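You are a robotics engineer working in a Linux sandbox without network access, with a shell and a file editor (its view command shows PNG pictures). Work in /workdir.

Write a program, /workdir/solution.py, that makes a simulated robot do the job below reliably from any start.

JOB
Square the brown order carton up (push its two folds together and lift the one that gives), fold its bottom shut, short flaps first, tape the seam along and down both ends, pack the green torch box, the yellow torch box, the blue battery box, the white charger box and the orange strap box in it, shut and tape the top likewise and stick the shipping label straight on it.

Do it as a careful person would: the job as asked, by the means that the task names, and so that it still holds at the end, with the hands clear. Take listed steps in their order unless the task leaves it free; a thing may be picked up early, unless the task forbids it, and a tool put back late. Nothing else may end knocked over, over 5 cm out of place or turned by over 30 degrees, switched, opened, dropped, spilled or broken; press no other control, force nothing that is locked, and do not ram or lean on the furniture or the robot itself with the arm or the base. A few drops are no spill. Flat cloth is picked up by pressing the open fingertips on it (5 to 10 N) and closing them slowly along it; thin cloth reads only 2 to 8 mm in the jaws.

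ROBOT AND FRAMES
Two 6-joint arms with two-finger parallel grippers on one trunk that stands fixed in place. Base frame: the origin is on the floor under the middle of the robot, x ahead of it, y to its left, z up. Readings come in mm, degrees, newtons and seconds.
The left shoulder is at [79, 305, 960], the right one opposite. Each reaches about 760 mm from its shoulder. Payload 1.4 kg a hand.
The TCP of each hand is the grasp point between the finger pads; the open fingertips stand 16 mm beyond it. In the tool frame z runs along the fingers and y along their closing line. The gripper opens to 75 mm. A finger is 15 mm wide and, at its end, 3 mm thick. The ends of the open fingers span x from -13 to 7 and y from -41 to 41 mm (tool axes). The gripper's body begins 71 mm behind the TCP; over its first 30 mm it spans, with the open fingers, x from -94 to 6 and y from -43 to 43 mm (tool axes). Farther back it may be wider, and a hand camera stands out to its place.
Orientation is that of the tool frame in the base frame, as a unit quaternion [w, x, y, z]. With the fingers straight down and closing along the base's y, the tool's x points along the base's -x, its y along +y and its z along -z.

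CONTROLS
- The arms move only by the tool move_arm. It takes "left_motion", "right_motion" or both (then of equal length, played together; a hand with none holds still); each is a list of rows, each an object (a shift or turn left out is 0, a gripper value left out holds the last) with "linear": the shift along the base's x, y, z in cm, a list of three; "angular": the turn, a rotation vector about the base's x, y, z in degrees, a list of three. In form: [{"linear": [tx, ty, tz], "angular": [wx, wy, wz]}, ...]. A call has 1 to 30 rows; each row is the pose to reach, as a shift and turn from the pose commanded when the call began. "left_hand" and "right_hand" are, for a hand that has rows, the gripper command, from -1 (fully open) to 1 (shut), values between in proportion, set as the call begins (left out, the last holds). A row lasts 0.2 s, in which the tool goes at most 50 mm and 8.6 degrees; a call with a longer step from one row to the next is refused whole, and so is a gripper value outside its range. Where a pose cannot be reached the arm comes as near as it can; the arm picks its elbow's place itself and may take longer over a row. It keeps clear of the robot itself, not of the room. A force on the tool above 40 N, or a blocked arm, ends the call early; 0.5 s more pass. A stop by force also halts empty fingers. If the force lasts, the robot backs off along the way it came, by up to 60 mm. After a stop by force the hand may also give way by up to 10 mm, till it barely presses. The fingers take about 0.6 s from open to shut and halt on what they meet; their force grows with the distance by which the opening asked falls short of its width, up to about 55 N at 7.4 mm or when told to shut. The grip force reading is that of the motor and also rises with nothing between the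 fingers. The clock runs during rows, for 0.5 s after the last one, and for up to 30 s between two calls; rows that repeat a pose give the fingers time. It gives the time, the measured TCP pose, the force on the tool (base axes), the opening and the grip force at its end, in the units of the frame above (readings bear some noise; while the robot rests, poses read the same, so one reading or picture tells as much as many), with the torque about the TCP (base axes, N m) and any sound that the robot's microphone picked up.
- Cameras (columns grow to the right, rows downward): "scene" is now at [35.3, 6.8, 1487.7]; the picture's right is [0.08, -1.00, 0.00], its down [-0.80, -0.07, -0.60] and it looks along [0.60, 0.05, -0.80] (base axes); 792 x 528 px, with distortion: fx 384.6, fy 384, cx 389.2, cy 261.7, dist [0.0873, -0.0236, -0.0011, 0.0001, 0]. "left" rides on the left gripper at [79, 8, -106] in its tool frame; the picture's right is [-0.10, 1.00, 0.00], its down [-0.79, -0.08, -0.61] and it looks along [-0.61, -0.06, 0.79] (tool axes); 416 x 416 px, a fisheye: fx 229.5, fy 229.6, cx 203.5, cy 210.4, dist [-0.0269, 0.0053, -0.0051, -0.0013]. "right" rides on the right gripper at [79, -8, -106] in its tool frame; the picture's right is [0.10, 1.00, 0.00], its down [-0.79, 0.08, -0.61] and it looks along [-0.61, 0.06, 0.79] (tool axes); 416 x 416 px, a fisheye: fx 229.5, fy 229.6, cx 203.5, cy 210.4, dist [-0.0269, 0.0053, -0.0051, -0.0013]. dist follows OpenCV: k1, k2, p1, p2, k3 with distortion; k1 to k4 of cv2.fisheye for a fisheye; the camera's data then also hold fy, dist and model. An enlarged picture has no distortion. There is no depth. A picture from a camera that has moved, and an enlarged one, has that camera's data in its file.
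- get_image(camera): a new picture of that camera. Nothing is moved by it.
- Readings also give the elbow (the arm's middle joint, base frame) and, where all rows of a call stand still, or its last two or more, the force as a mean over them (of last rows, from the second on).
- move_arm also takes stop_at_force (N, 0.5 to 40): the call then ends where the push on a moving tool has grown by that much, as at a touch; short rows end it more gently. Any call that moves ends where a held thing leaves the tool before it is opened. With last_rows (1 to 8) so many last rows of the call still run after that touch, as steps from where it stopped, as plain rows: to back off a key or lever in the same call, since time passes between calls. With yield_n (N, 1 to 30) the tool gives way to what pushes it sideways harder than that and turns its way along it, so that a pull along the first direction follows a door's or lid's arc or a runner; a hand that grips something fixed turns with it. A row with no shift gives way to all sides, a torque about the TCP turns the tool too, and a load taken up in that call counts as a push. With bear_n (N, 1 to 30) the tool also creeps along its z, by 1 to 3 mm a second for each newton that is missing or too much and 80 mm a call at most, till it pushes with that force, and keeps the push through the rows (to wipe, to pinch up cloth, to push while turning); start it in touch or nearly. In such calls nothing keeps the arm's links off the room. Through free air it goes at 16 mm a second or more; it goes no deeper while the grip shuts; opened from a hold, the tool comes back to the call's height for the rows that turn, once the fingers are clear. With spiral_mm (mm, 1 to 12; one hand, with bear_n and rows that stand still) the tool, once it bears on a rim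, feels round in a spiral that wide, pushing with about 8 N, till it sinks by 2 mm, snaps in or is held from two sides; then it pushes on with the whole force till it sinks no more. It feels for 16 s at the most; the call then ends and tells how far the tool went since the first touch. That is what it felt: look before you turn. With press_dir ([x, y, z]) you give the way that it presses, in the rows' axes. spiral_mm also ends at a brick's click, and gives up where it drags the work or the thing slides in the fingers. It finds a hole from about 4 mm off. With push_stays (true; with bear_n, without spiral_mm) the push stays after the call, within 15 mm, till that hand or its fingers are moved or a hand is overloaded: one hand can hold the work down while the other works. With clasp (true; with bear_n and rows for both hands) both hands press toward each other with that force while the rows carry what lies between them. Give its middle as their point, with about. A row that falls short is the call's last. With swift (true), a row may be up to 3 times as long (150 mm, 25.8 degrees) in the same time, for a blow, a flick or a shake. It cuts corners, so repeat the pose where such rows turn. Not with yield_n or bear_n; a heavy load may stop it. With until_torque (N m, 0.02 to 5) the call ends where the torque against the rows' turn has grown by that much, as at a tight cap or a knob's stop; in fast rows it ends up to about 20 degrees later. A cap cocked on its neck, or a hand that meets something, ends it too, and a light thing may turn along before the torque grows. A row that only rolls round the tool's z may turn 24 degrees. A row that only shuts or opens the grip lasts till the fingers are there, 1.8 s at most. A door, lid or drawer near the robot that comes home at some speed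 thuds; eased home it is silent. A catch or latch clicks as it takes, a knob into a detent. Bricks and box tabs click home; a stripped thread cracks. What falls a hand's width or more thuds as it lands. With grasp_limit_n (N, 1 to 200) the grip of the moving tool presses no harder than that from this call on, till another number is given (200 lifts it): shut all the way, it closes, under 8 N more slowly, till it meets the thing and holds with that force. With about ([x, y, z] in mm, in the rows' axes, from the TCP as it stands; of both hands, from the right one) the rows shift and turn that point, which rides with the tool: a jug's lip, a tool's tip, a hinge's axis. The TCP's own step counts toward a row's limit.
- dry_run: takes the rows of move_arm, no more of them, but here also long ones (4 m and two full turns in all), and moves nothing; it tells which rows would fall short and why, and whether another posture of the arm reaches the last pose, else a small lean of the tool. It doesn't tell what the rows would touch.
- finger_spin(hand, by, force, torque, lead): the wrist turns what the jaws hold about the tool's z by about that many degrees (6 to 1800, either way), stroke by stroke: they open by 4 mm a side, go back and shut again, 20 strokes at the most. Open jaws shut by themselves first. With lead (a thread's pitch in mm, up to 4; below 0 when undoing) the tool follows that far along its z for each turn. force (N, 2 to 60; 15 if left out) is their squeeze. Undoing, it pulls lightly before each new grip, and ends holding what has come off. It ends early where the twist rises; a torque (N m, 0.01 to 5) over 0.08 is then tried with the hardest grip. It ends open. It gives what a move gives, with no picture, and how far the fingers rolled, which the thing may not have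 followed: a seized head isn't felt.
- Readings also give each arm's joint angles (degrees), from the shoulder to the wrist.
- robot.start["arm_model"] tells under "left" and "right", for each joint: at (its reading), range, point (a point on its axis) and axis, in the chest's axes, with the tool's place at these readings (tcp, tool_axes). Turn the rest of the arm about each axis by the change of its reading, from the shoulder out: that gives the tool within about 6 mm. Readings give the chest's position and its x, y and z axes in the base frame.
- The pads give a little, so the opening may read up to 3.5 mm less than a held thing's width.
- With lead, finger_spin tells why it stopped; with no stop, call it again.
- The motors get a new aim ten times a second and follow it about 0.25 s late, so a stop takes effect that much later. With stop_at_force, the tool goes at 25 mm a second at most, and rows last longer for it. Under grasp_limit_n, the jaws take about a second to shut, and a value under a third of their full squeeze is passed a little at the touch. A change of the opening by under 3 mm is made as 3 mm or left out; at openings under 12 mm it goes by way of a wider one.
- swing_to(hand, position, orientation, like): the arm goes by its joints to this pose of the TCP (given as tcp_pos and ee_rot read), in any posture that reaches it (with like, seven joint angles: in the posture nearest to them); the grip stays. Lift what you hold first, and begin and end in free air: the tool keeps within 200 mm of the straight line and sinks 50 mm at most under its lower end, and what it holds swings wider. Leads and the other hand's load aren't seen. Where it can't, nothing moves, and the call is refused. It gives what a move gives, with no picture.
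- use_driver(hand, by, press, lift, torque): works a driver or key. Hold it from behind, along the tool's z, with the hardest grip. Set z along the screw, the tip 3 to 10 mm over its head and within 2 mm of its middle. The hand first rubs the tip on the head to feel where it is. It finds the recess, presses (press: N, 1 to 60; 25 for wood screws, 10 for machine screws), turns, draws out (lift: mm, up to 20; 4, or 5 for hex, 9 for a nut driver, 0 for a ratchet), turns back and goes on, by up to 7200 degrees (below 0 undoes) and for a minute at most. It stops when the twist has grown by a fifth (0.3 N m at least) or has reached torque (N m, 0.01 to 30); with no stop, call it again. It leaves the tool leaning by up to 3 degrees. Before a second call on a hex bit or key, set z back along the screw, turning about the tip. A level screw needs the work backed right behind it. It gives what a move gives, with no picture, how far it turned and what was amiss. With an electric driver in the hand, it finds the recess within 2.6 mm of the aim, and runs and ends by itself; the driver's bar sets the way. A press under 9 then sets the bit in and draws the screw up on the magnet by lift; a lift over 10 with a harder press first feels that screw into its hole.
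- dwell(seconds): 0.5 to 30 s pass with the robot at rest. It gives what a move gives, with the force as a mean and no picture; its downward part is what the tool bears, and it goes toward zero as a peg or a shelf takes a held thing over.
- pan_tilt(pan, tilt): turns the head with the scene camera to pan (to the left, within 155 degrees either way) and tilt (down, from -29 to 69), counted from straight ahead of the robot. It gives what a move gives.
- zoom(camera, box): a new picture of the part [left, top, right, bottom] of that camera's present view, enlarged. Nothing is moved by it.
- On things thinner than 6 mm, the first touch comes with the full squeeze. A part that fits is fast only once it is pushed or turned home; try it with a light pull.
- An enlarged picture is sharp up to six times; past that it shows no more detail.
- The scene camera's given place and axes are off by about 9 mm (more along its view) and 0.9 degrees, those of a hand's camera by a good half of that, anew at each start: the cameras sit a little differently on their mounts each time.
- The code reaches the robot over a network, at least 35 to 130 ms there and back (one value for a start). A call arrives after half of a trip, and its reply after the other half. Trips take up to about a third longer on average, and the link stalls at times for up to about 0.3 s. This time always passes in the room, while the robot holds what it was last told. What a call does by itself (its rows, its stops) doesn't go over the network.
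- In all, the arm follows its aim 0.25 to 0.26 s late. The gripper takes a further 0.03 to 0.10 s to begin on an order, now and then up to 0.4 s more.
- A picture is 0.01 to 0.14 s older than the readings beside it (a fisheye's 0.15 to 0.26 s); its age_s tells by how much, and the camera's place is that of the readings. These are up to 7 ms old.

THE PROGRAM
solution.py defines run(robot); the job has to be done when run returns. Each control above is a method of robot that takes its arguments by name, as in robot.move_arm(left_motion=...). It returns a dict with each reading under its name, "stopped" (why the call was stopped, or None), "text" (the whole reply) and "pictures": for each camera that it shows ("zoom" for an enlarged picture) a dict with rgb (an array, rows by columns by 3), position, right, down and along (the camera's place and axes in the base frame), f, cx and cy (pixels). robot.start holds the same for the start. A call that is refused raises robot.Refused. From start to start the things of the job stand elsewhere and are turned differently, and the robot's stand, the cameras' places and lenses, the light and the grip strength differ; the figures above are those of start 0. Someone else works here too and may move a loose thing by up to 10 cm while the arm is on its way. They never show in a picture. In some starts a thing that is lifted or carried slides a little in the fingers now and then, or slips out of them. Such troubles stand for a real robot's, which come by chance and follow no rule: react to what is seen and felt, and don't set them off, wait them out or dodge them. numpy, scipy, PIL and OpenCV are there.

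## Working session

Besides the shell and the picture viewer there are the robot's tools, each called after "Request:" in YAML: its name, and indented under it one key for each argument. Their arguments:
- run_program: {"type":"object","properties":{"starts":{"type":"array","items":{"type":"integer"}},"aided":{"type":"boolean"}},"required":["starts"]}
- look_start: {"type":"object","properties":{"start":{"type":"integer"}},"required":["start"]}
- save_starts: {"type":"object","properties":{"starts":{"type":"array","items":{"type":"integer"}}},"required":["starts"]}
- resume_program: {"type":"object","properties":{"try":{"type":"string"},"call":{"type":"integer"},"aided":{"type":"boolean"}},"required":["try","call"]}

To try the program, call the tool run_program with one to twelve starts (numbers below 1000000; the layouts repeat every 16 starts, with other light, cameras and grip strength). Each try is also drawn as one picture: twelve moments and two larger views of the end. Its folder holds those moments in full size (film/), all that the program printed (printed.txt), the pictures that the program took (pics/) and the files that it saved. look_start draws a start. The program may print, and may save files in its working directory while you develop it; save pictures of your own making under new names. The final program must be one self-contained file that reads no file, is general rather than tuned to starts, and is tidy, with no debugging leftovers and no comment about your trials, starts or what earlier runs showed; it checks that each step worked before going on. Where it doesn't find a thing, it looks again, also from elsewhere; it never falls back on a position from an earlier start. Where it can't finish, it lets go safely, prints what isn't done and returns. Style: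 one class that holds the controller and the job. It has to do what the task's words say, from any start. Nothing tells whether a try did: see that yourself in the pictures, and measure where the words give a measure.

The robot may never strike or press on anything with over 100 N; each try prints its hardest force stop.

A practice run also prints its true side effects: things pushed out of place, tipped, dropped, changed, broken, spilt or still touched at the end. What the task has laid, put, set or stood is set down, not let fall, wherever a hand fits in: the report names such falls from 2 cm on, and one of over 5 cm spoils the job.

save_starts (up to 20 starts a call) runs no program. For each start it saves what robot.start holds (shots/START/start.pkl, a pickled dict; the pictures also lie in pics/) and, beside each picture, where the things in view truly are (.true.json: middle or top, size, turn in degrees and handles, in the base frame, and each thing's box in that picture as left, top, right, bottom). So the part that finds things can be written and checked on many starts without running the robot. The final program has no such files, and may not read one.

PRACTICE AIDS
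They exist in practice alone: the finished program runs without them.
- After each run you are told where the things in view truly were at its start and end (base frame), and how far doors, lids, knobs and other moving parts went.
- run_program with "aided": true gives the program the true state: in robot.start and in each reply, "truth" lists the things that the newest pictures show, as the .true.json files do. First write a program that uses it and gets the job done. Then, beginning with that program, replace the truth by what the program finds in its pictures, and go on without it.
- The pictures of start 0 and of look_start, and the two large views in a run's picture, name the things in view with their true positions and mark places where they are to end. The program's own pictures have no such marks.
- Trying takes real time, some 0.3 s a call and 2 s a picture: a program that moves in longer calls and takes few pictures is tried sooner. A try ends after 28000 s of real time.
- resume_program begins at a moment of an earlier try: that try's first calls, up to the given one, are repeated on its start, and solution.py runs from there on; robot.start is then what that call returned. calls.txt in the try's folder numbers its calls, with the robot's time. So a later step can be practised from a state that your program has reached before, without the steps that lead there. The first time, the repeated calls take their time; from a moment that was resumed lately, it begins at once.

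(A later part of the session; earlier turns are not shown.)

```bash
cd /workdir; cat src/d_carton.py src/e_tape.py src/z_end.py; cat dev/harness.py dev/build.py
```

```text
    # ------------------------------------------------------------ squaring the carton

    def lane(self):
        """The range of y between the two boards."""
        right, left = (np.vstack(corners(self.solids[name]))[:, 1] for name in ('tools board', 'order board'))
        return right.max(), left.min()

    def at_folds(self, base, shear, force, leans, lift=0.0, apart=0.0):
        """Both hands squeezing the folds of the lying carton. base is the middle of the wall it lies on."""
        R = base[:3, :3]
        left_tip = apply(base, (0, LENGTH / 2 + 4 + apart, lift))
        fold = apply(base, vec(0, -LENGTH / 2 - 2 - apart, 4) + rot(X, -shear) @ (0, -WIDTH, 0))
        squeeze = force * unit(apply(base, (0, LENGTH / 2, 4)) - fold)
        ahead = np.interp(np.hypot(fold[0] - 60, fold[1] + 300) + 0.5 * (fold[2] - TABLE), (480, 610), (20, 44))
        left, right = (R @ rot(X, -lean) @ rot(Y, -tilt) @ DOWN for lean, tilt in zip(leans, (20, ahead)))
        overlap = np.interp(shear, (22, 45), (9, 13))
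        planted = -Z * min(force, 2.5) * (lift == 0)
        return {'left': loaded('left', at_tip(left_tip, left, x=6), (planted - squeeze * (1, 1, 0.3), left_tip)),
                'right': loaded('right', pose(fold + right @ (-2, -5, overlap - 16), right), (squeeze + 0.6 * Z * (shear > 3), fold))}

    def base_frame(self):
        return level(*self.place) @ pose((0, WIDTH / 2 * np.cos(np.radians(self.shear)), 0))

    def reach_for(self, goals, see, grip):
        """Travel to the poses that goals() gives, and look again there, until the carton is where they expect it."""
        for _ in range(4):
            before = self.place
            self.travel(**goals(), grip=grip)
            see()
            if np.linalg.norm((self.place - before) * (1, 1, 2.5)) < 15:
                return
        raise RuntimeError('the carton does not stay put')

    def pop(self):
        """Push the folds of the flat carton together, lifting the right one, until it gives. Returns the table's felt heights."""
        def start(height):
            pair = self.at_folds(self.base_frame(), 2, 0, (6, -4), apart=12)
            return {hand: shifted(pair[hand], Z * height) for hand in HANDS}

        self.reach_for(lambda: start(70), self.see_carton, grip={'left': 0, 'right': 0})
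        base = self.base_frame()
        self.go_both([start(25), start(-7)], step=12, rest=3)
        felt = {hand: Z * np.clip(-7 - self.lag(hand)[2], -7, 4) for hand in HANDS}

        def squeeze(*stages):
            pairs = [self.at_folds(base, *stage) for stage in stages]
            self.go_both([{hand: shifted(pair[hand], felt[hand]) for hand in HANDS} for pair in pairs], step=8, rest=2)
            return np.linalg.norm(apply(self.tool('left'), (0, 0, 16)) - apply(self.tool('right'), (0, 0, 10)))

        squeeze((2, 8, (8, -6)))
        flat = squeeze((8, 8, (8, -8)), (22, 8, (8, 0)), (22, 8, (8, 18)))
        for force in (14, 18, 22, 26, 30):
            if squeeze((22, force, (8, 18))) < flat - 16:
                squeeze((35, 5, (8, 14)))
                return felt
        squeeze((22, 4, (8, 0)), (3, 4, (8, -6)), (3, 0, (8, -6), 4, 10))
        self.go_both([start(70)])
        raise RuntimeError('the carton did not open')

    def square_up(self):
        """Open the carton and fold it past square for a while, so that it springs back to square."""
        self.see_tube()
        if self.shear > 85:
            return
        if self.shear < 15:
            self.set_carton(shear=2.0)
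            felt = self.pop()
            shear = 40.0
        else:
            felt, shear = dict.fromkeys(HANDS, 0 * Z), self.shear
        base = self.base_frame()

        def held(base, shear, force, lift=12.0, apart=0.0):
            leans = np.interp(shear, (45, 78, 100, 125), (8, 26, 46, 60)), np.interp(shear, (55, 125), (12, 20))
            pair = self.at_folds(base, shear, force, leans, lift, apart)
            return {hand: shifted(pair[hand], felt[hand]) for hand in HANDS}

        if self.shear >= 15:
            self.travel(**{hand: shifted(T, 30 * Z) for hand, T in held(base, self.shear, 0, apart=25).items()}, grip={'left': 0, 'right': 0})
            self.go_both([held(base, self.shear, 0, apart=15)], step=12)
        right, left = self.lane()
        goal = level(410, max(right + 145, left - 330), 0)
        self.go_both([held(blend(base, goal, share), shear + (78 - shear) * share, 4.5) for share in np.linspace(0, 1, 5)]
                     + [held(goal, shear, 4) for shear in (90, 102, 115, 127)], step=10, rest=2)
        self.call('dwell', seconds=10)
        self.go_both([held(goal, shear, 0) for shear in (110, 95, 82)] + [held(goal, 78, 0, lift=70, apart=45)], step=15)
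        self.set_carton((*goal[:2, 3], 0), shear=90.0)
        self.see_tube()
        if self.shear < 85:
            raise RuntimeError('the carton is not square')

    # ------------------------------------------------------------ moving the carton

    def clasped(self, middle, yaw, pitch, force, apart=0.0):
        """Both hands pressing the outer face of an open finger on the carton's end walls."""
        W, pair = pose(middle, rot(Z, yaw) @ rot(Y, pitch)), {}
        for hand, side in SIDE.items():
            tip = vec(0, side * (LENGTH / 2 + 2 + apart), 0)
            R = frame(rot(Z, -25 * side) @ X, -Z)
            T = W @ at_tip(tip, R, x=1, y=-side * (FULL_OPENING / 2 + 3))
            pair[hand] = loaded(hand, T, (0.6 * Z * (force > 0) - side * force * W[:3, 1], apply(W, tip)))
        return pair

    def balance_point(self):
        return apply(self.body(), Z * 15 * ((self.lower != OPEN) - (self.upper != OPEN)))

    def clasp_way(self, goal, turn, pitch, heavy=False):
        """Arguments of clasped along the way that takes the carton to goal, turning it forward by a right angle or not at all."""
        start, force = self.balance_point(), 10 if heavy else 6
        end = vec(*goal[:2], start[2])
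        top = start[2] + (0 if heavy else 12)
        if turn:
            reaches = [DEPTH / 2 + (FLAP if flaps == OPEN else 2) for flaps in (self.upper, self.lower)]
            offset = (start - self.body()[:3, 3]) @ self.body()[:3, 2]
            top = TABLE + 14 + np.hypot(reaches[1] + offset, WIDTH / 2 + CARD)
            end[2] = TABLE + (reaches[1] + offset if self.lying else WIDTH / 2 + CARD)
        yaw = self.place[2]
        way = [(start + 15 * Z, yaw, pitch, 0, 28), (start, yaw, pitch, 0, 8), (start, yaw, pitch, force)]
        way += [(vec(*start[:2], max(top, start[2])), yaw, pitch, force)]
        way += [(vec(*(start + (end - start) * min(1, share * 2))[:2], max(top, start[2])), yaw + (goal[2] - yaw) * min(1, share * 2),
                 pitch + 90 * turn * share, force) for share in np.linspace(0, 1, 7)[1:]]
        pitch += 90 * turn
        return way + [(end - 2 * Z, goal[2], pitch, force), (end - 2 * Z, goal[2], pitch, 0, 6), (end + 10 * Z, goal[2], pitch, 0, 28)]

    def best_clasp(self, goals, turn, heavy=False):
        """The roomiest way to one of the goals: its room, the goal and the hands' pitch."""
        obstacles, options = self.obstacles('carton'), []
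        for goal, pitch in itertools.product(goals, (15, 20, 25, 30, 35) if turn else (30, 45, 60, 75, 90)):
            pairs = [self.clasped(*stage) for stage in self.clasp_way(goal, turn, pitch, heavy)]
            room = min(self.room(hand, np.array([pair[hand] for pair in pairs]), obstacles, FULL_OPENING).min() for hand in HANDS)
            options.append((min(room, 35) - 0.05 * abs(pitch - (25 if turn else 55)), goal, pitch))
        return max(options, key=lambda option: option[0])

    def carry_carton(self, goals, turn=False, heavy=False):
        plan = {}

        def approach():
            room, plan['goal'], plan['pitch'] = self.best_clasp(goals, turn, heavy)
            if room < -4:
                raise RuntimeError('the hands have no room to take the carton')
            return self.clasped(*self.clasp_way(plan['goal'], turn, plan['pitch'], heavy)[0])

        self.reach_for(approach, self.see_carton, grip=dict.fromkeys(HANDS, FULL_OPENING))
        pairs = [self.clasped(*stage) for stage in self.clasp_way(plan['goal'], turn, plan['pitch'], heavy)]
        self.go_both(pairs[1:3], step=9, rest=2)
        self.go_both(pairs[3:-2], step=12, turn=5, rest=2)
        self.go_both(pairs[-2:], step=9, grip=dict.fromkeys(HANDS, FULL_OPENING))
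        if turn:
            if not self.lying:
                self.upper, self.lower = self.lower, self.upper
            self.lying = not self.lying
        self.set_carton(plan['goal'])
        self.see_carton()

    def slide_carton(self, goal, heavy=False, slack=12):
        """Bring the carton to a place, unless it is there already."""
        for _ in range(3):
            if np.linalg.norm((self.place - goal) * (1, 1, 3)) < slack:
                return
            self.carry_carton([goal], heavy=heavy)
            slack = max(slack, 25)

    def turn_carton(self, prefer_y=0.0):
        """Tip the carton forward, away from the robot, by a right angle."""
        right, left = self.lane()
        middle = (right + left) / 2
        goals = [(x, y, 0) for x in (385, 400) for y in {np.clip(prefer_y, right + 150, left - 150), middle}]
        if self.best_clasp(goals, True)[0] < 10:
            self.slide_carton((420, middle, 0))
        self.carry_carton(goals, turn=True)

    # ------------------------------------------------------------ the tape gun

    def holding(self, G, *pushes):
        """The right hand's command that has the gun at G, bearing its weight and pushing as given."""
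        return loaded('right', G @ self.gun_grip, (GUN_WEIGHT * Z, apply(G, GUN_CENTROID)), *pushes)

    def descend(self, hand, T, height):
        """Come down on a pose from a height above it, making up for the arm's sag. False if something is in the way."""
        self.go(**{hand: shifted(T, height * Z)}, step=20, rest=2)
        sag = self.lag(hand).clip(-10, 10)
        for share in (0.5, 0):
            self.go(**{hand: shifted(T, sag + share * height * Z)}, step=12, rest=2)
            if (self.lag(hand) - sag)[2] < -9:
                return False
        return True

    def take_gun(self, reverse):
        grip = handle_grip(reverse)
        for _ in range(4):
            self.see_gun()
            G = self.poses['gun']
            self.travel(right=shifted(G @ grip, 85 * Z), grip={'right': 60})
            self.see_gun()
            if rows_between(G, self.poses['gun'], 9, 5) > 1:
                continue
            if self.descend('right', G @ grip, 40):
                self.grip('right', 0, rest=5)
                if 17 < self.width('right') < 29:
                    self.gun_grip = inverse(G) @ self.tool('right')
                    self.load['right'] = placed(inverse(self.gun_grip), GUN_BEADS)
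                    del self.solids['gun']
                    self.go(right=self.holding(shifted(G, 70 * Z)), step=15)
                    return
            self.grip('right', 60)
            self.go(right=shifted(G @ grip, 85 * Z))
            self.park('right')
        raise RuntimeError('the tape gun could not be taken')

    def lay_gun(self, G):
        self.travel(right=self.holding(shifted(G, 60 * Z)), step=28)
        self.go(right=[self.holding(shifted(G, 12 * Z)), shifted(G @ self.gun_grip, -2 * Z)], step=10, rest=3)
        self.load['right'] = None
        self.grip('right', 60)
        self.set_gun(G)
        self.go(right=shifted(self.aim['right'], 85 * Z))

    def ready_place(self):
        """Where the gun lies crosswise on its board, so that the hand can take it either way round."""
        def merit(G):
            grips = np.array([shifted(G @ handle_grip(reverse), height * Z) for reverse in (False, True) for height in (0, 85)])
            apart = gap_to_solids(placed(shifted(G, 30 * Z), GUN_BEADS), self.solids['feeder'])
            return min(self.room('right', grips, self.solids['feeder'], 60).min(), 1.5 * apart)

        places = [self.poses['tools board'] @ level(x, y, yaw, GUN_HEIGHT - TABLE)
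                  for y, yaw, x in itertools.product((-60, -45, -30), (-90, -100, -80), (-85, -100, -70))]
        return max(places, key=lambda G: min(merit(G), 25))

    def lay_gun_ready(self):
        self.take_gun(reverse=False)
        self.lay_gun(self.ready_place())
        self.park('right')
        self.see_gun()

    def steps(self):
        return [('find the things', self.survey),
                ('lay the tape gun ready', self.lay_gun_ready),
                ('square the carton up', self.square_up),
                ('stand it bottom up', self.turn_carton)]

    def work(self):
        for name, step in self.steps():
            step()


def run(robot):
    CartonPacker(robot).work()
import pickle, base64, time, traceback, sys
np.set_printoptions(precision=1, suppress=True, linewidth=220)
class Dev(CartonPacker):
    def __init__(s, robot):
        super().__init__(robot); s.calls=0; s.truth={}; s.done=0; s.log=open('log.txt','w')
        if STATE: vars(s).update(pickle.loads(base64.b64decode(STATE)))
        else: s.note(robot.start)
    def say(s,*a,loud=False):
        print('#%d'%s.calls,*a,file=s.log,flush=True)
        if loud or VERBOSE: print('#%d'%s.calls,*a)
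    def save(s):
        d={k:v for k,v in vars(s).items() if k not in('robot','log')}; d['reading']={k:v for k,v in s.reading.items() if k not in('pictures','truth','arm_model','text')}
        pickle.dump(d,open('state_%d.pkl'%s.calls,'wb'))
    def note(s,r):
        for t in r.get('truth') or []: s.truth[t['name'].replace('brown order ','')]=dict(t,call=s.calls)
    def where(s):
        f=sys._getframe(2); names=[]
        while f:
            if f.f_code.co_name not in('call','play','go','go_both','wrapped','work','run','<module>','<lambda>') and f.f_globals is globals(): names.append('%s:%d'%(f.f_code.co_name,f.f_lineno))
            f=f.f_back
        return '<'.join(names[:2])
    def call(s,control,**k):
        s.save(); s.calls+=1; r=super().call(control,**k); s.note(r)
        extra=[l for l in r['text'].split('\n') if not l.startswith(('clock','left_','right_','chest','head','stops so far')) and control=='move_arm']
        if extra: s.say('!',s.where(),extra,loud='heard' not in extra[0])
        if control in('zoom','get_image'): print('#%d'%s.calls,control,s.where(),s.brief(),file=s.log,flush=True)
        return r
    def brief(s):
        t={n:v for n,v in s.truth.items() if v['call']==s.calls}; c=t.get('carton')
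        return (c and (c['centre'],c['yaw'],c['tilt'])), ' '.join('%s %g'%(''.join(w[0] if w!='back' else 'k' for w in n.split()[1:]),v['now']) for n,v in sorted(t.items()) if 'now' in v)
    def play(s,rows,grip=None):
        w=s.where(); super().play(rows,grip)
        for h in rows: print('#%d'%s.calls,w,h[0],'p',s.tool(h)[:3,3],'lag',s.lag(h),'F',np.array(s.reading[h+'_ft_force']),'w',s.width(h),'q',solve(h,s.tool(h))[0].round().astype(int),file=s.log,flush=True)
    def true_body(s):
        t=s.truth; w=[t.get('carton %s wall'%n) for n in('left','right')]
        if all(w) and all(x['call']==s.calls for x in w):
            d=np.subtract(w[0]['centre'],w[1]['centre']); return np.mean([x['centre'] for x in w],0),np.degrees(np.arctan2(-d[0],d[1])),w[0]['now']
    def compare(s,name,args):
        key={'see_gun':('gun','red tape gun'),'see_label':('label','shipping label'),'see_box':(args and args[0],)*2}.get(name)
        if key:
            t=[v for n,v in s.truth.items() if n.startswith(key[1]) and 'size' in v]; P=s.poses[key[0]]
            if t: s.say(name,key[0],P[:3,3],'err',P[:3,3]-t[0]['centre'],'%.1f'%wrap(heading(P)-t[0]['yaw'],90))
        elif name in('see_carton','see_tube'):
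            b=s.true_body(); s.say(name,s.place,'%.1f'%s.shear,b and ('err',s.body()[:3,3]-b[0],round(float(wrap(s.place[2]-b[1],180)),1),b[2]))
        elif name=='see_fixtures':
            t=s.truth.get('order board'); P=s.poses['order board']; B=s.poses['tools board']
            s.say('order',t and (P[:2,3]-t['centre'][:2],round(wrap(heading(P)-t['yaw'],180),1)),'tools',B[:2,3],round(heading(B),1),'label in board',apply(inverse(B),s.poses['label'][:3,3]),'card','card' in s.solids and s.solids['card'][0][0][:3,3])
    def steps(s):
        all_=super().steps()
        def wrap_step(i,name,step):
            def go():
                s.done=i; s.say('STEP',i,name,'t=%.0f'%s.reading['clock'],loud=True); step(); s.done=i+1; s.save()
            return name,go
        first=int(BEGIN) if BEGIN else s.done
        return [wrap_step(i,*x) for i,x in enumerate(all_) if first<=i<(int(UNTIL) if UNTIL else 99)]
def _hook(name):
    def wrapped(s,*a,**k):
        r=getattr(CartonPacker,name)(s,*a,**k); s.compare(name,a); return r
    setattr(Dev,name,wrapped)
for _n in dir(CartonPacker):
    if _n.startswith('see_'): _hook(_n)
def main(c): c.work()
def run(robot):
    c=Dev(robot)
    try: main(c)
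    except Exception as e: c.say('FAILED',repr(e),'<'.join('%s:%d'%(f.name,f.lineno) for f in traceback.extract_tb(e.__traceback__)[:-7:-1]),loud=True)
    c.save(); c.say('END t=%.0f cpu=%.0f'%(c.reading['clock'],time.process_time()),loud=True)
import sys,glob,base64,os
# usage: build.py [final] | [exp=dev/x.py] [from=run:call] [until=step]
def source(): return ''.join(open(f).read() for f in sorted(glob.glob('/workdir/src/*.py')))
if __name__=='__main__':
    a=dict(x.split('=') if '=' in x else (x,1) for x in sys.argv[1:]); s=source()
    if 'final' not in a:
        st=None
        if 'from' in a:
            r,c=a['from'].split(':'); st=base64.b64encode(open(glob.glob('/workdir/runs/%s*/state_%s.pkl'%(r,c))[0],'rb').read()).decode()
        s=s[:s.index('def run(robot)')]+'STATE=%r\nUNTIL=%r\nBEGIN=%r\nVERBOSE=%r\n'%(st,a.get('until'),a.get('begin'),int(a.get('v',0)))+open('/workdir/dev/harness.py').read()
        if 'exp' in a: s+='\n'+open(a['exp']).read()
    compile(s,'solution','exec'); open('/workdir/solution.py','w').write(s)
```

```bash
cd /workdir; cat dev/common.py; for f in e22 e23 e24 e29 e30; do echo "#### $f"; cat dev/$f.py; done
```

```text
PARK={h:fk(h,[-45,0,88,80,90,-20]) for h in HANDS}
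def tip_pose(tip,R,y=0.0,x=-3.0): return pose(np.asarray(tip)-R@vec(x,y,16),R)
def settle(c,h,T,n=2,tol=1.0,axes=(1,1,1)):
    for _ in range(n):
        e=(T[:3,3]-c.tool(h)[:3,3])*np.array(axes)
        if np.linalg.norm(e)<tol: break
        c.go(**{h:shifted(c.aim[h],e)},rest=2)
ROLLER=vec(141.5,-50.5,0)
def gunpose(P,t,delta,n=-Z):
    g=n*np.cos(np.radians(delta))-t*np.sin(np.radians(delta)); gz=unit(np.cross(g,-t*np.cos(np.radians(delta))-n*np.sin(np.radians(delta)))); R=np.column_stack([g,np.cross(gz,g),gz])
    return pose(P-R@ROLLER,R)
def hand_cam(c,h):
    T=c.tool(h); s=SIDE[h]; R=T[:3,:3]
    return dict(position=apply(T,[79,8*s,-106]),right=R@unit([-0.1*s,1,0]),down=R@unit([-0.79,-0.08*s,-0.61]),along=R@unit([-0.61,-0.06*s,0.79]),f=229.5,cx=203.5,cy=210.4,model='fisheye',dist=[-0.0269,0.0053,-0.0051,-0.0013])
def hand_zoom(c,h,P,radius,tag=''):
    cam=hand_cam(c,h); u,v=project(cam,P); w=np.clip(radius*229.5/np.linalg.norm(P-cam['position']),35,200)
    u=np.clip(u,w,416-w); v=np.clip(v,w,416-w)
    return c.zoom(h,[int(u-w),int(v-w),int(u+w),int(v+w)])
def carton_frame(c):
    ins=c.truth['carton inside']; yaw=(ins['yaw']+180)%180-90
    C=pose(vec(*ins['top'][:2],740),rot(Z,yaw)); return shifted(C,C[:3,0]*42)
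def clasp_pose(h,W,phi=55,half=127,off=(0,0,0)):
    s=SIDE[h]; f=np.radians(phi); R=frame([np.cos(f),-s*np.sin(f),0],[-np.sin(f),-s*np.cos(f),0])
    return W@pose(vec(0,s*half,0)+off-R@vec(7,0,16),R)
def tips(c,h): return apply(c.tool(h),[7,0,16])
def body(c):
    """centre and axes of the wall box from truth (x: bottom->top, y: right->left, z: front->back)"""
    t=c.truth; return {n[7:]:(t[n].get('centre'),t[n].get('now')) for n in t if t[n]['call']==c.calls and (n.endswith('wall') or n=='carton')}
def clasped(W,F,phi=55,gap=0,half=127):
    out={}
    for h in HANDS:
        s=SIDE[h]; T=clasp_pose(h,W,phi,half+gap)
        out[h]=loaded(h,T,(-s*F*W[:3,1]+Z*0.6*(F>0),apply(T,[7,0,16])))
    return out
def seq(ps): return {h:[p[h] for p in ps] for h in HANDS}
def square(c,yc=0):
    c.go(left=c.arc('left',PARK['left']),right=c.arc('right',PARK['right']),grip={'left':0,'right':0})
    c.look()
    C=carton_frame(c); RC=C[:3,:3]; mid=apply(C,[0,-120,60]); lean=rot(Y,-20); shift=(yc-C[1,3])/RC[1,1]
    def both(F,a,t=None,tl=None,dy=0,down=0,up=10,d=12):
        if t is None: t=np.interp(a,[30,55,100,125],[8,0,-15,-20]); tl=np.interp(a,[30,55,100,125],[20,30,50,62])
        fold=vec(0,dy-127-180*np.cos(np.radians(a)),4+180*np.sin(np.radians(a))); u=unit(vec(0,dy+127,4)-fold); R=rot(X,t)@lean@frame(-Z,-X)
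        T=C@pose(fold+R@vec(-4,-5,d-16),R)
        tip=apply(C,[0,dy+129,up]); L1=tip_pose(tip,RC@rot(X,-tl)@lean@frame(-Z,-X),x=6)
        return dict(left=loaded('left',L1,(RC@(-F*u*vec(1,1,0.3)+vec(0,0,-down)),tip)),right=loaded('right',T,(RC@(F*u+vec(0,0,0.6 if a>2 else -1)),apply(C,fold))))
    low=lambda F,a,t,tl,down=2.5: both(F,a,t,tl,0,down,0,9)
    def see(tag):
        c.close_up(mid*vec(1,0.3,1),350); t=c.truth; print('>>',tag,t['carton left wall']['now'],t['carton back wall']['now'],end='; ')
    b=low(0,2,8,8,0); L0=shifted(b['left'],RC@vec(0,18,0)); R0=shifted(b['right'],RC@vec(0,-16,0))
    c.go(left=c.arc('left',shifted(L0,vec(0,0,80))),right=c.arc('right',shifted(R0,vec(0,0,80))))
    c.go(left=[shifted(L0,vec(0,0,20)),shifted(L0,vec(0,0,-2))],right=[shifted(R0,vec(0,0,20)),shifted(R0,vec(0,0,-2))],step=10,rest=2)
    c.go(**low(8,2,8,10),step=8,rest=2)
    c.go(**seq([low(8,8,10,12),low(10,22,12,20)]),step=8,rest=1)
    for F in (18,22,26,30):
        ok=c.go(**low(F,22,12,20),step=8,rest=3); see(F)
        if not ok or c.truth['carton back wall']['now']<172: break
    c.go(**low(6,28,10,20),step=12,rest=2)
    c.go(**seq([both(4,45,up=0),both(4,55,up=7),both(4,70,dy=shift/2,up=7),both(4,85,dy=shift),both(4,100,dy=shift),both(4,115,dy=shift),both(4,127,dy=shift)]),step=10,rest=2); c.call('dwell',seconds=10); see('over')
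    c.go(**seq([both(0,a,dy=shift) for a in (110,95,80,65)]),step=15,rest=2); see('back')
    c.go(left=shifted(c.aim['left'],vec(0,30,60)),right=shifted(c.aim['right'],vec(0,-40,20)),rest=2); see('free')
def away(c):
    c.save(); c.robot.pan_tilt(pan=150,tilt=-29)
def pinch_pose(h,W,p,depth=30,half=125,e=0,yaw=0):
    f=np.radians(p); R=rot(Z,-SIDE[h]*yaw)@frame([np.cos(f),0,-np.sin(f)],[-np.sin(f),0,-np.cos(f)])
    return W@pose(vec(-138+depth,SIDE[h]*half,e),R)
def face_pose(h,W,phi=25,half=128,w=75):
    s=SIDE[h]; f=np.radians(phi); R=frame([np.cos(f),-s*np.sin(f),0],[0,0,-1])
    tip=vec(0,s*half,0); side=np.sign(R[:,1]@vec(0,-s,0))
    return W@pose(tip-R@vec(1,side*(w/2+3),16),R), apply(W,tip)
def faced(W,F,phi=25,gap=0,half=127,w=75):
    out={}
    for h in HANDS:
        T,tip=face_pose(h,W,phi,half+gap,w)
        out[h]=loaded(h,T,(-SIDE[h]*F*W[:3,1]+Z*0.6*(F>0),tip))
    return out
def flaps(c,end='bottom'):
    t=c.truth; return {n.split()[1]:t[n]['now'] for n in t if n.endswith(end+' flap') and t[n]['call']==c.calls}
def strad(C,tip,rho,w=55,psi=22,chi=13):
    R=rot(Z,chi)@rot(X,psi)@rot(Y,rho)@frame(-Y,-Z)
    return C@pose(tip-R@vec(5,np.sign(R[0,1])*(w/2+2),16),R)
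def on_flap(a,r,off=5):
    """inward and upward distance from the crease of a point on the outer face"""
    f=np.radians(a); return r*np.sin(f)-off*np.cos(f), r*np.cos(f)+off*np.sin(f)
def end_pose(h,C,tip,psi,chi=10,rho=0,across=0):
    """hand pointing in over the carton's end; tip is the point `across` mm from the jaws' middle toward the far side"""
    s=SIDE[h]; R=rot(Z,s*chi)@rot(X,s*psi)@rot(Y,rho)@frame(-s*Y,-Z)
    return C@pose(tip-R@vec(5,s*across,16),R)
def normal(a,inward): return inward*np.cos(np.radians(a))-Z*np.sin(np.radians(a))
class Shut:
    def __init__(s,C): s.C=C; s.R=C[:3,:3]
    def hold(s,a,F=0):
        u,v=on_flap(a,55); tip=vec(25,u-125,v)
        return loaded('right',end_pose('right',s.C,tip,np.interp(a,[0,60],[25,45])),(s.R@normal(a,Y)*F,apply(s.C,tip)))
    def strad(s,a,F=0,rho=0,G=0):
        u,v=on_flap(a,47); tip=vec(np.interp(a,[0,75],[-62,-48])+min(rho,40)/8,125-u,v); T=end_pose('left',s.C,tip,15+rho/30,6-rho/25,rho,26); n=s.R@normal(rho/2,X)*G
        return loaded('left',T,(s.R@normal(a,-Y)*F-n*vec(1,1,0),apply(s.C,tip)),(n,apply(T,[-5,-24,10])))
    def far(s,a,F=0):
        u,v=on_flap(a,72,8); tip=vec(90-u,np.interp(a,[30,80],[-75,-55]),v)
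        return loaded('right',end_pose('right',s.C,tip,np.interp(a,[0,60],[25,45]),np.interp(a,[0,60],[10,0])),(s.R@normal(a,-X)*F,apply(s.C,tip)))
    def near(s,a,F=0,G=0,y=60):
        u,v=on_flap(a,np.interp(a,[20,80],[76,62]),7); tip=vec(u-90,y,v); T=end_pose('left',s.C,tip,np.interp(a,[0,60],[35,40]),0,0,-28.5)
        return loaded('left',T,(s.R@normal(a+15,X)*F,apply(s.C,tip)),(-Z*G,apply(s.C,tip+57*X)))
def standing(c,z):
    t=c.truth['carton']; R=rot(Z,t['yaw']%180-90); p=vec(*t['centre'][:2],z)+R[:,0]*91.5
    if t['call']!=c.calls: print('STALE')
    return pose(p,R)
def shut(c,z,see):
    see('begin'); S=Shut(standing(c,z)); Y_=S.R[:,1]
    c.go(left=c.arc('left',shifted(S.strad(-20),Y_*45+Z*10)),right=c.arc('right',shifted(S.hold(-20),-Y_*20)),grip={'left':48,'right':0})
    c.go(left=[S.strad(a,F) for a,F in ((-20,0),(0,0),(25,2),(50,4),(75,5),(94,6))],right=[S.hold(a,F) for a,F in ((-20,0),(0,0),(25,2),(50,4),(75,5),(97,5.5))],step=12); see('flat')
    c.go(left=[S.strad(96,6,rho,G) for rho,G in ((30,1),(50,3),(65,4),(80,4.5),(100,4.5))],step=10,turn=5); see('rolled')
    S0=S; S=Shut(standing(c,z))
    c.go(right=[S0.hold(80),shifted(S0.hold(80),Z*60-Y_*100),shifted(S.far(-20),-Y_*85),S.far(-20)],step=25)
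    c.go(right=[S.far(a,F) for a,F in ((0,0),(25,2.5),(45,4.3),(70,4.3),(90,13))],step=12); see('far')
    c.go(left=[S0.strad(92,0,70),S0.strad(88,0,40),shifted(S0.strad(88,0,5),Z*15)],step=12,grip={'left':57}); see('out')
    S1=S; S=Shut(standing(c,z))
    c.go(left=[S.near(8)]+[S.near(a,F,G) for a,F,G in ((15,0,0),(30,1.5,0),(45,3,0),(70,4.5,0),(85,5,0),(90,7,7))],step=12); see('near')
    c.go(right=[S1.far(90),shifted(S1.far(90),Z*70-Y_*60)],step=20); see('held')
NORMAL=pose([-52,-17,-6],rot(Y,-15)@frame(-Z,-X))
def reverse(g=-20): return pose([-52,-17,-6],rot(Y,g)@frame(-Z,X))
def gun_truth(c):
    g=c.truth['red tape gun']; return pose(g['centre'],rot(Z,g['yaw']))
def take(c,T,w=60):
    c.go(right=c.arc('right',shifted(T,Z*80)),grip={'right':w})
    c.go(right=shifted(T,Z*35),rest=2); e=shifted(T,Z*35)[:3,3]-c.tool('right')[:3,3]
    c.go(right=shifted(T,e),step=15,rest=2); c.grip(right=0,rest=5)
def carried(G,H): return loaded('right',G@H,(Z*4.5,apply(G,[12,0,0])))
def seam_point(s,half=128.3,r=12):
    """roller centre, inward normal for arc length s from the seam's middle"""
    a=abs(s); g=np.sign(s) or 1; q=r*np.pi/2
    if a<=half: return vec(0,s,r),-Z
    f=min(a-half,q)/r
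    return vec(0,g*(half+r*np.sin(f)),r*np.cos(f)-max(0,a-half-q)),-vec(0,g*np.sin(f),np.cos(f))
def taping(C,H,s,d,F=0,off=0,pull=0):
    P,n=seam_point(s); G=C@gunpose(P-n*off,Y,d); t=np.cross(X,n)
    return loaded('right',G@H,(Z*4.5,apply(G,[12,0,0])),(C[:3,:3]@(n*F+t*pull),apply(G,ROLLER)))
def viewing(h,P,eye,dist=None,pitch=-22):
    """tool pose whose hand camera sits at eye and sees P above the fingers"""
    best=None
    for roll in range(-180,180,10):
        d=unit(np.asarray(P,float)-eye); a=rot(Y,-pitch)@unit([-0.61,-0.06*SIDE[h],0.79])
        R=rot(d,roll)@frame(d,[0.3,0.2,1])@frame(a,X).T; T=pose(eye-R@vec(79,8*SIDE[h],-106),R); m=min(ik(h,T)[1],25)+R[2,0]*10
        if best is None or m>best[0]: best=(m,T)
    return best[1]
#### e22
def near(C,a,F=0,G=0,y=60,w=40):
    u,v=on_flap(a,np.interp(a,[20,80],[74,69]),7); tip=vec(u-90,y,v); T=end_pose('left',C,tip,np.interp(a,[0,60],[35,40]),0,0,-w/2-1)
    return loaded('left',T,(C[:3,:3]@normal(a,X)*F,apply(C,tip)),(-Z*G,apply(C,tip+(w+2)*X)))
def run(robot):
    c=Ctl(robot,STATE); c.verbose=False
    C=standing(c,927); S1=Shut(pose([302+91.4,-2-4.8,927],rot(Z,-3)))
    def see(t):
        c.close_up(vec(380,0,930),220); b=body(c); T=inv(standing(c,927))@c.tool('left'); w=c.width('left')/2+1
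        print('>>',c.calls,t,sorted(flaps(c).items()),b.get(''),c.truth['carton']['yaw'],apply(T,[5,-w,16]),apply(T,[5,w,16]),c.push('left'),c.joints('left'))
    c.go(left=near(C,8,w=57),step=12); see('start')
    c.go(left=[near(C,a,F) for a,F in ((15,0),(30,2))],step=12,grip={'left':40}); see('30')
    c.go(left=[near(C,a,F) for a,F in ((50,5.5),)],step=12); see('50')
    c.go(left=[near(C,a,F) for a,F in ((70,6),)],step=12); see('70')
    c.go(left=[near(C,a,F,G) for a,F,G in ((85,6.3,0),(90,7,1))],step=12); see('90')
    c.go(left=near(C,90,8,8),step=12); see('press')
    c.go(right=[S1.far(90),shifted(S1.far(90),Z*70-Y*60)],step=20); see('held')
    c.save()
#### e23
def run(robot):
    c=Ctl(robot,STATE); c.verbose=False
    c.look(); G=gun_truth(c); B=pose([416,-350,777],rot(Z,7))
    take(c,G@NORMAL); G2=B@pose([-85,-30,0],rot(Z,-90))
    c.go(right=[carried(shifted(G,Z*115),NORMAL)],step=15); c.go(right=[carried(shifted(G2,Z*115),NORMAL)])
    c.go(right=[carried(shifted(G2,Z*10),NORMAL),shifted(G2@NORMAL,-Z*2)],step=10,rest=2); c.grip(right=60)
    c.go(right=shifted(c.aim['right'],Z*90)); c.close_up(G2[:3,3],250)
    g=c.truth['red tape gun']; yaw=g['yaw'] if g['yaw']<0 else g['yaw']-180
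    G=pose(g['centre'],rot(Z,yaw)); H=reverse(8)
    take(c,G@H); c.close_up(G[:3,3],250); c.tell('gun'); print(c.width('right'), inv(G)@c.tool('right'))
    c.go(right=carried(shifted(G,Z*120),H),step=15); c.save('lifted')
    C=pose([384.5+6,-4.5,929],rot(Z,-3)); at=lambda *a,**k: taping(C,H,*a,**k)
    def see(t,P=None,r=200):
        G=c.tool('right')@inv(H); Q=apply(G,ROLLER); c.close_up(vec(383,-60,940) if P is None else P,r); b=body(c); g=c.truth['red tape gun']
        print('>>',c.calls,t,'roller',apply(inv(C),Q),'gun',G[:3,3],g['centre'],g['yaw'],g['tilt'],sorted(flaps(c).items())[:2],b.get(''),c.push('right',Q)-Z*4.5,c.joints('right'))
    def on(y,z,d,F):
        G=C@gunpose(vec(0,y,z),Y,d)
        return loaded('right',G@H,(Z*4.5,apply(G,[12,0,0])),(C[:3,:3]@vec(*F),apply(G,ROLLER)))
    a=at(-200,-10,off=50)
    c.go(right=c.arc('right',shifted(a,vec(0,-30,60)))); c.go(right=a,step=20); see('near')
    c.go(right=[at(-200,-10),at(-200,-10,6)],step=8,rest=4); see('on wall')
    c.go(right=[at(s,-10,6) for s in (-170,-150)],step=8); see('edge')
    c.go(right=[on(-137,7,-10,(0,4,-1)),on(-127,12,-10,(0,3,-2))],step=8); see('over')
    c.go(right=[on(-115,12,-8,(0,2,-4))],step=8); see('-115')
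    c.go(right=[on(-90,12,-5,(0,2,-6))],step=8); see('-90')
    c.go(right=[on(-50,12,0,(0,2,-7))],step=8); see('-50')
    c.go(right=[on(0,12,0,(0,2,-7))],step=8); see('0')
    c.save()
#### e24
def run(robot):
    c=Ctl(robot,STATE); c.verbose=False; H=reverse(8)
    C=pose([384.5+6,-4.5,929],rot(Z,-3))
    def see(t,P=None,r=200):
        G=c.tool('right')@inv(H); Q=apply(G,ROLLER); c.close_up(vec(383,40,940) if P is None else P,r); b=body(c); g=c.truth['red tape gun']
        print('>>',c.calls,t,'roller',apply(inv(C),Q),sorted(flaps(c).items())[:2],b.get(''),b.get('left wall'),c.push('right',Q)-Z*4.5,c.joints('right'))
    def on(y,z,d,F):
        G=C@gunpose(vec(0,y,z),Y,d)
        return loaded('right',G@H,(Z*4.5,apply(G,[12,0,0])),(C[:3,:3]@vec(*F),apply(G,ROLLER)))
    c.go(right=[on(25,12,0,(0,0,-7))],step=8); see('25')
    T=c.tool('left')
    c.go(left=[T,shifted(T,vec(0,10,25))],step=10,grip={'left':46}); see('lift')
    V=pose([300,440,960],frame([0.1,-0.25,-1],[-0.4,0.9,0])); c.go(left=shifted(T,vec(0,100,40))); c.go(left=c.arc('left',V)); see('away'); hand_zoom(c,'left',vec(385,125,920),170)
    c.go(right=[on(70,12,15,(0,0,-6))],step=8); see('70')
    c.go(right=[on(115,12,30,(0,0,-5))],step=8); see('115'); hand_zoom(c,'left',vec(385,125,920),170)
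    c.go(right=[on(130,11,35,(0,0,-2)),on(141,2,38,(0,0,0))],step=8); see('edge'); hand_zoom(c,'left',vec(385,125,920),170)
    c.go(right=[on(140,-25,40,(0,-1,0))],step=8); see('-25'); hand_zoom(c,'left',vec(385,125,920),170)
    c.go(right=[on(140,-55,40,(0,-1,0))],step=8); see('-55'); hand_zoom(c,'left',vec(385,125,920),170)
    c.save()
#### e29
H=reverse(8); C=pose([384.5+4,-4.5,929],rot(Z,-3))
def gun_at(y,z,d,yo=0): return C@pose([0,y,z],rot(Z,yo)@rot(Y,-3))@gunpose(vec(0,0,0),Y,d)
def on(y,z,d,F=(0,0,0),yo=11.5):
    G=gun_at(y,z,d,yo)
    return loaded('right',G@H,(Z*4.5,apply(G,[12,0,0])),(C[:3,:3]@vec(*F),apply(G,ROLLER)))
az,tilt,roll=-7.3,38,28
PIN=tip_pose(apply(C,[-25,30,0]),frame(rot(Z,az)@rot(Y,-tilt)@-Z,rot(Z,az)@rot(Y,-tilt)@rot(Z,roll)@-X))
def run(robot):
    c=Ctl(robot,STATE); c.verbose=False
    def see(t,P=None,r=250):
        G=c.tool('right')@inv(H); Q=apply(G,ROLLER); c.close_up(vec(360,100,930) if P is None else P,r); b=body(c)
        print('>>',c.calls,t,'roller',apply(inv(C),Q),b.get(''),c.truth['carton']['yaw'],b.get('left wall'),c.force('right'),c.force('left'))
    c.go(right=on(128,12,61,(0,0,-3)),step=8,turn=4); see('end')
    c.go(left=c.arc('left',[46,-5,85,30,112,60])); c.go(left=c.arc('left',shifted(PIN,Z*25)),grip={'left':0}); c.go(left=[PIN,loaded('left',PIN,(-Z*8,apply(PIN,[0,0,16])))],step=8); see('pinned')
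    c.go(right=[on(137,8,61,(0,-1,-1)),on(142,-5,61,(0,-2,0))],step=8); see('edge')
    c.go(right=[on(142,-10,61,(0,-4.5,0))],step=8); see('-10')
    for z in (-25,-40,-55,-70): c.go(right=[on(142,z,61,(0,-4.5,0))],step=8); see(z)
    c.save()
#### e30
H=reverse(8); C=pose([384.5+4,-4.5,929],rot(Z,-3))
def gun_at(y,z,d,yo=0): return C@pose([0,y,z],rot(Z,yo)@rot(Y,-3))@gunpose(vec(0,0,0),Y,d)
def on(y,z,d,F=(0,0,0),yo=11.5):
    G=gun_at(y,z,d,yo)
    return loaded('right',G@H,(Z*4.5,apply(G,[12,0,0])),(C[:3,:3]@vec(*F),apply(G,ROLLER)))
az,tilt,roll=-7.3,38,28
PIN=tip_pose(apply(C,[-25,30,0]),frame(rot(Z,az)@rot(Y,-tilt)@-Z,rot(Z,az)@rot(Y,-tilt)@rot(Z,roll)@-X))
def run(robot):
    c=Ctl(robot,STATE); c.verbose=False
    def see(t,P=None,r=250):
        G=c.tool('right')@inv(H); Q=apply(G,ROLLER); c.close_up(vec(360,100,930) if P is None else P,r); b=body(c)
        print('>>',c.calls,t,'roller',apply(inv(C),Q),b.get(''),c.truth['carton']['yaw'],b.get('left wall'),c.force('right'),c.force('left'))
    c.go(right=[on(138,12,61,(0,0,-4)),on(150,10,61,(0,0,-1)),on(152,-5,61,(0,0,0))],step=8); see('edge')
    c.go(right=[on(148,-22,61,(0,0,0))],step=8); see('-22')
    c.go(right=[on(142,-22,61,(0,-5,0))],step=8); see('press')
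    for z in (-35,-50,-65,-80): c.go(right=[on(142,z,61,(0,-5,0))],step=8); see(z)
    c.save()
```

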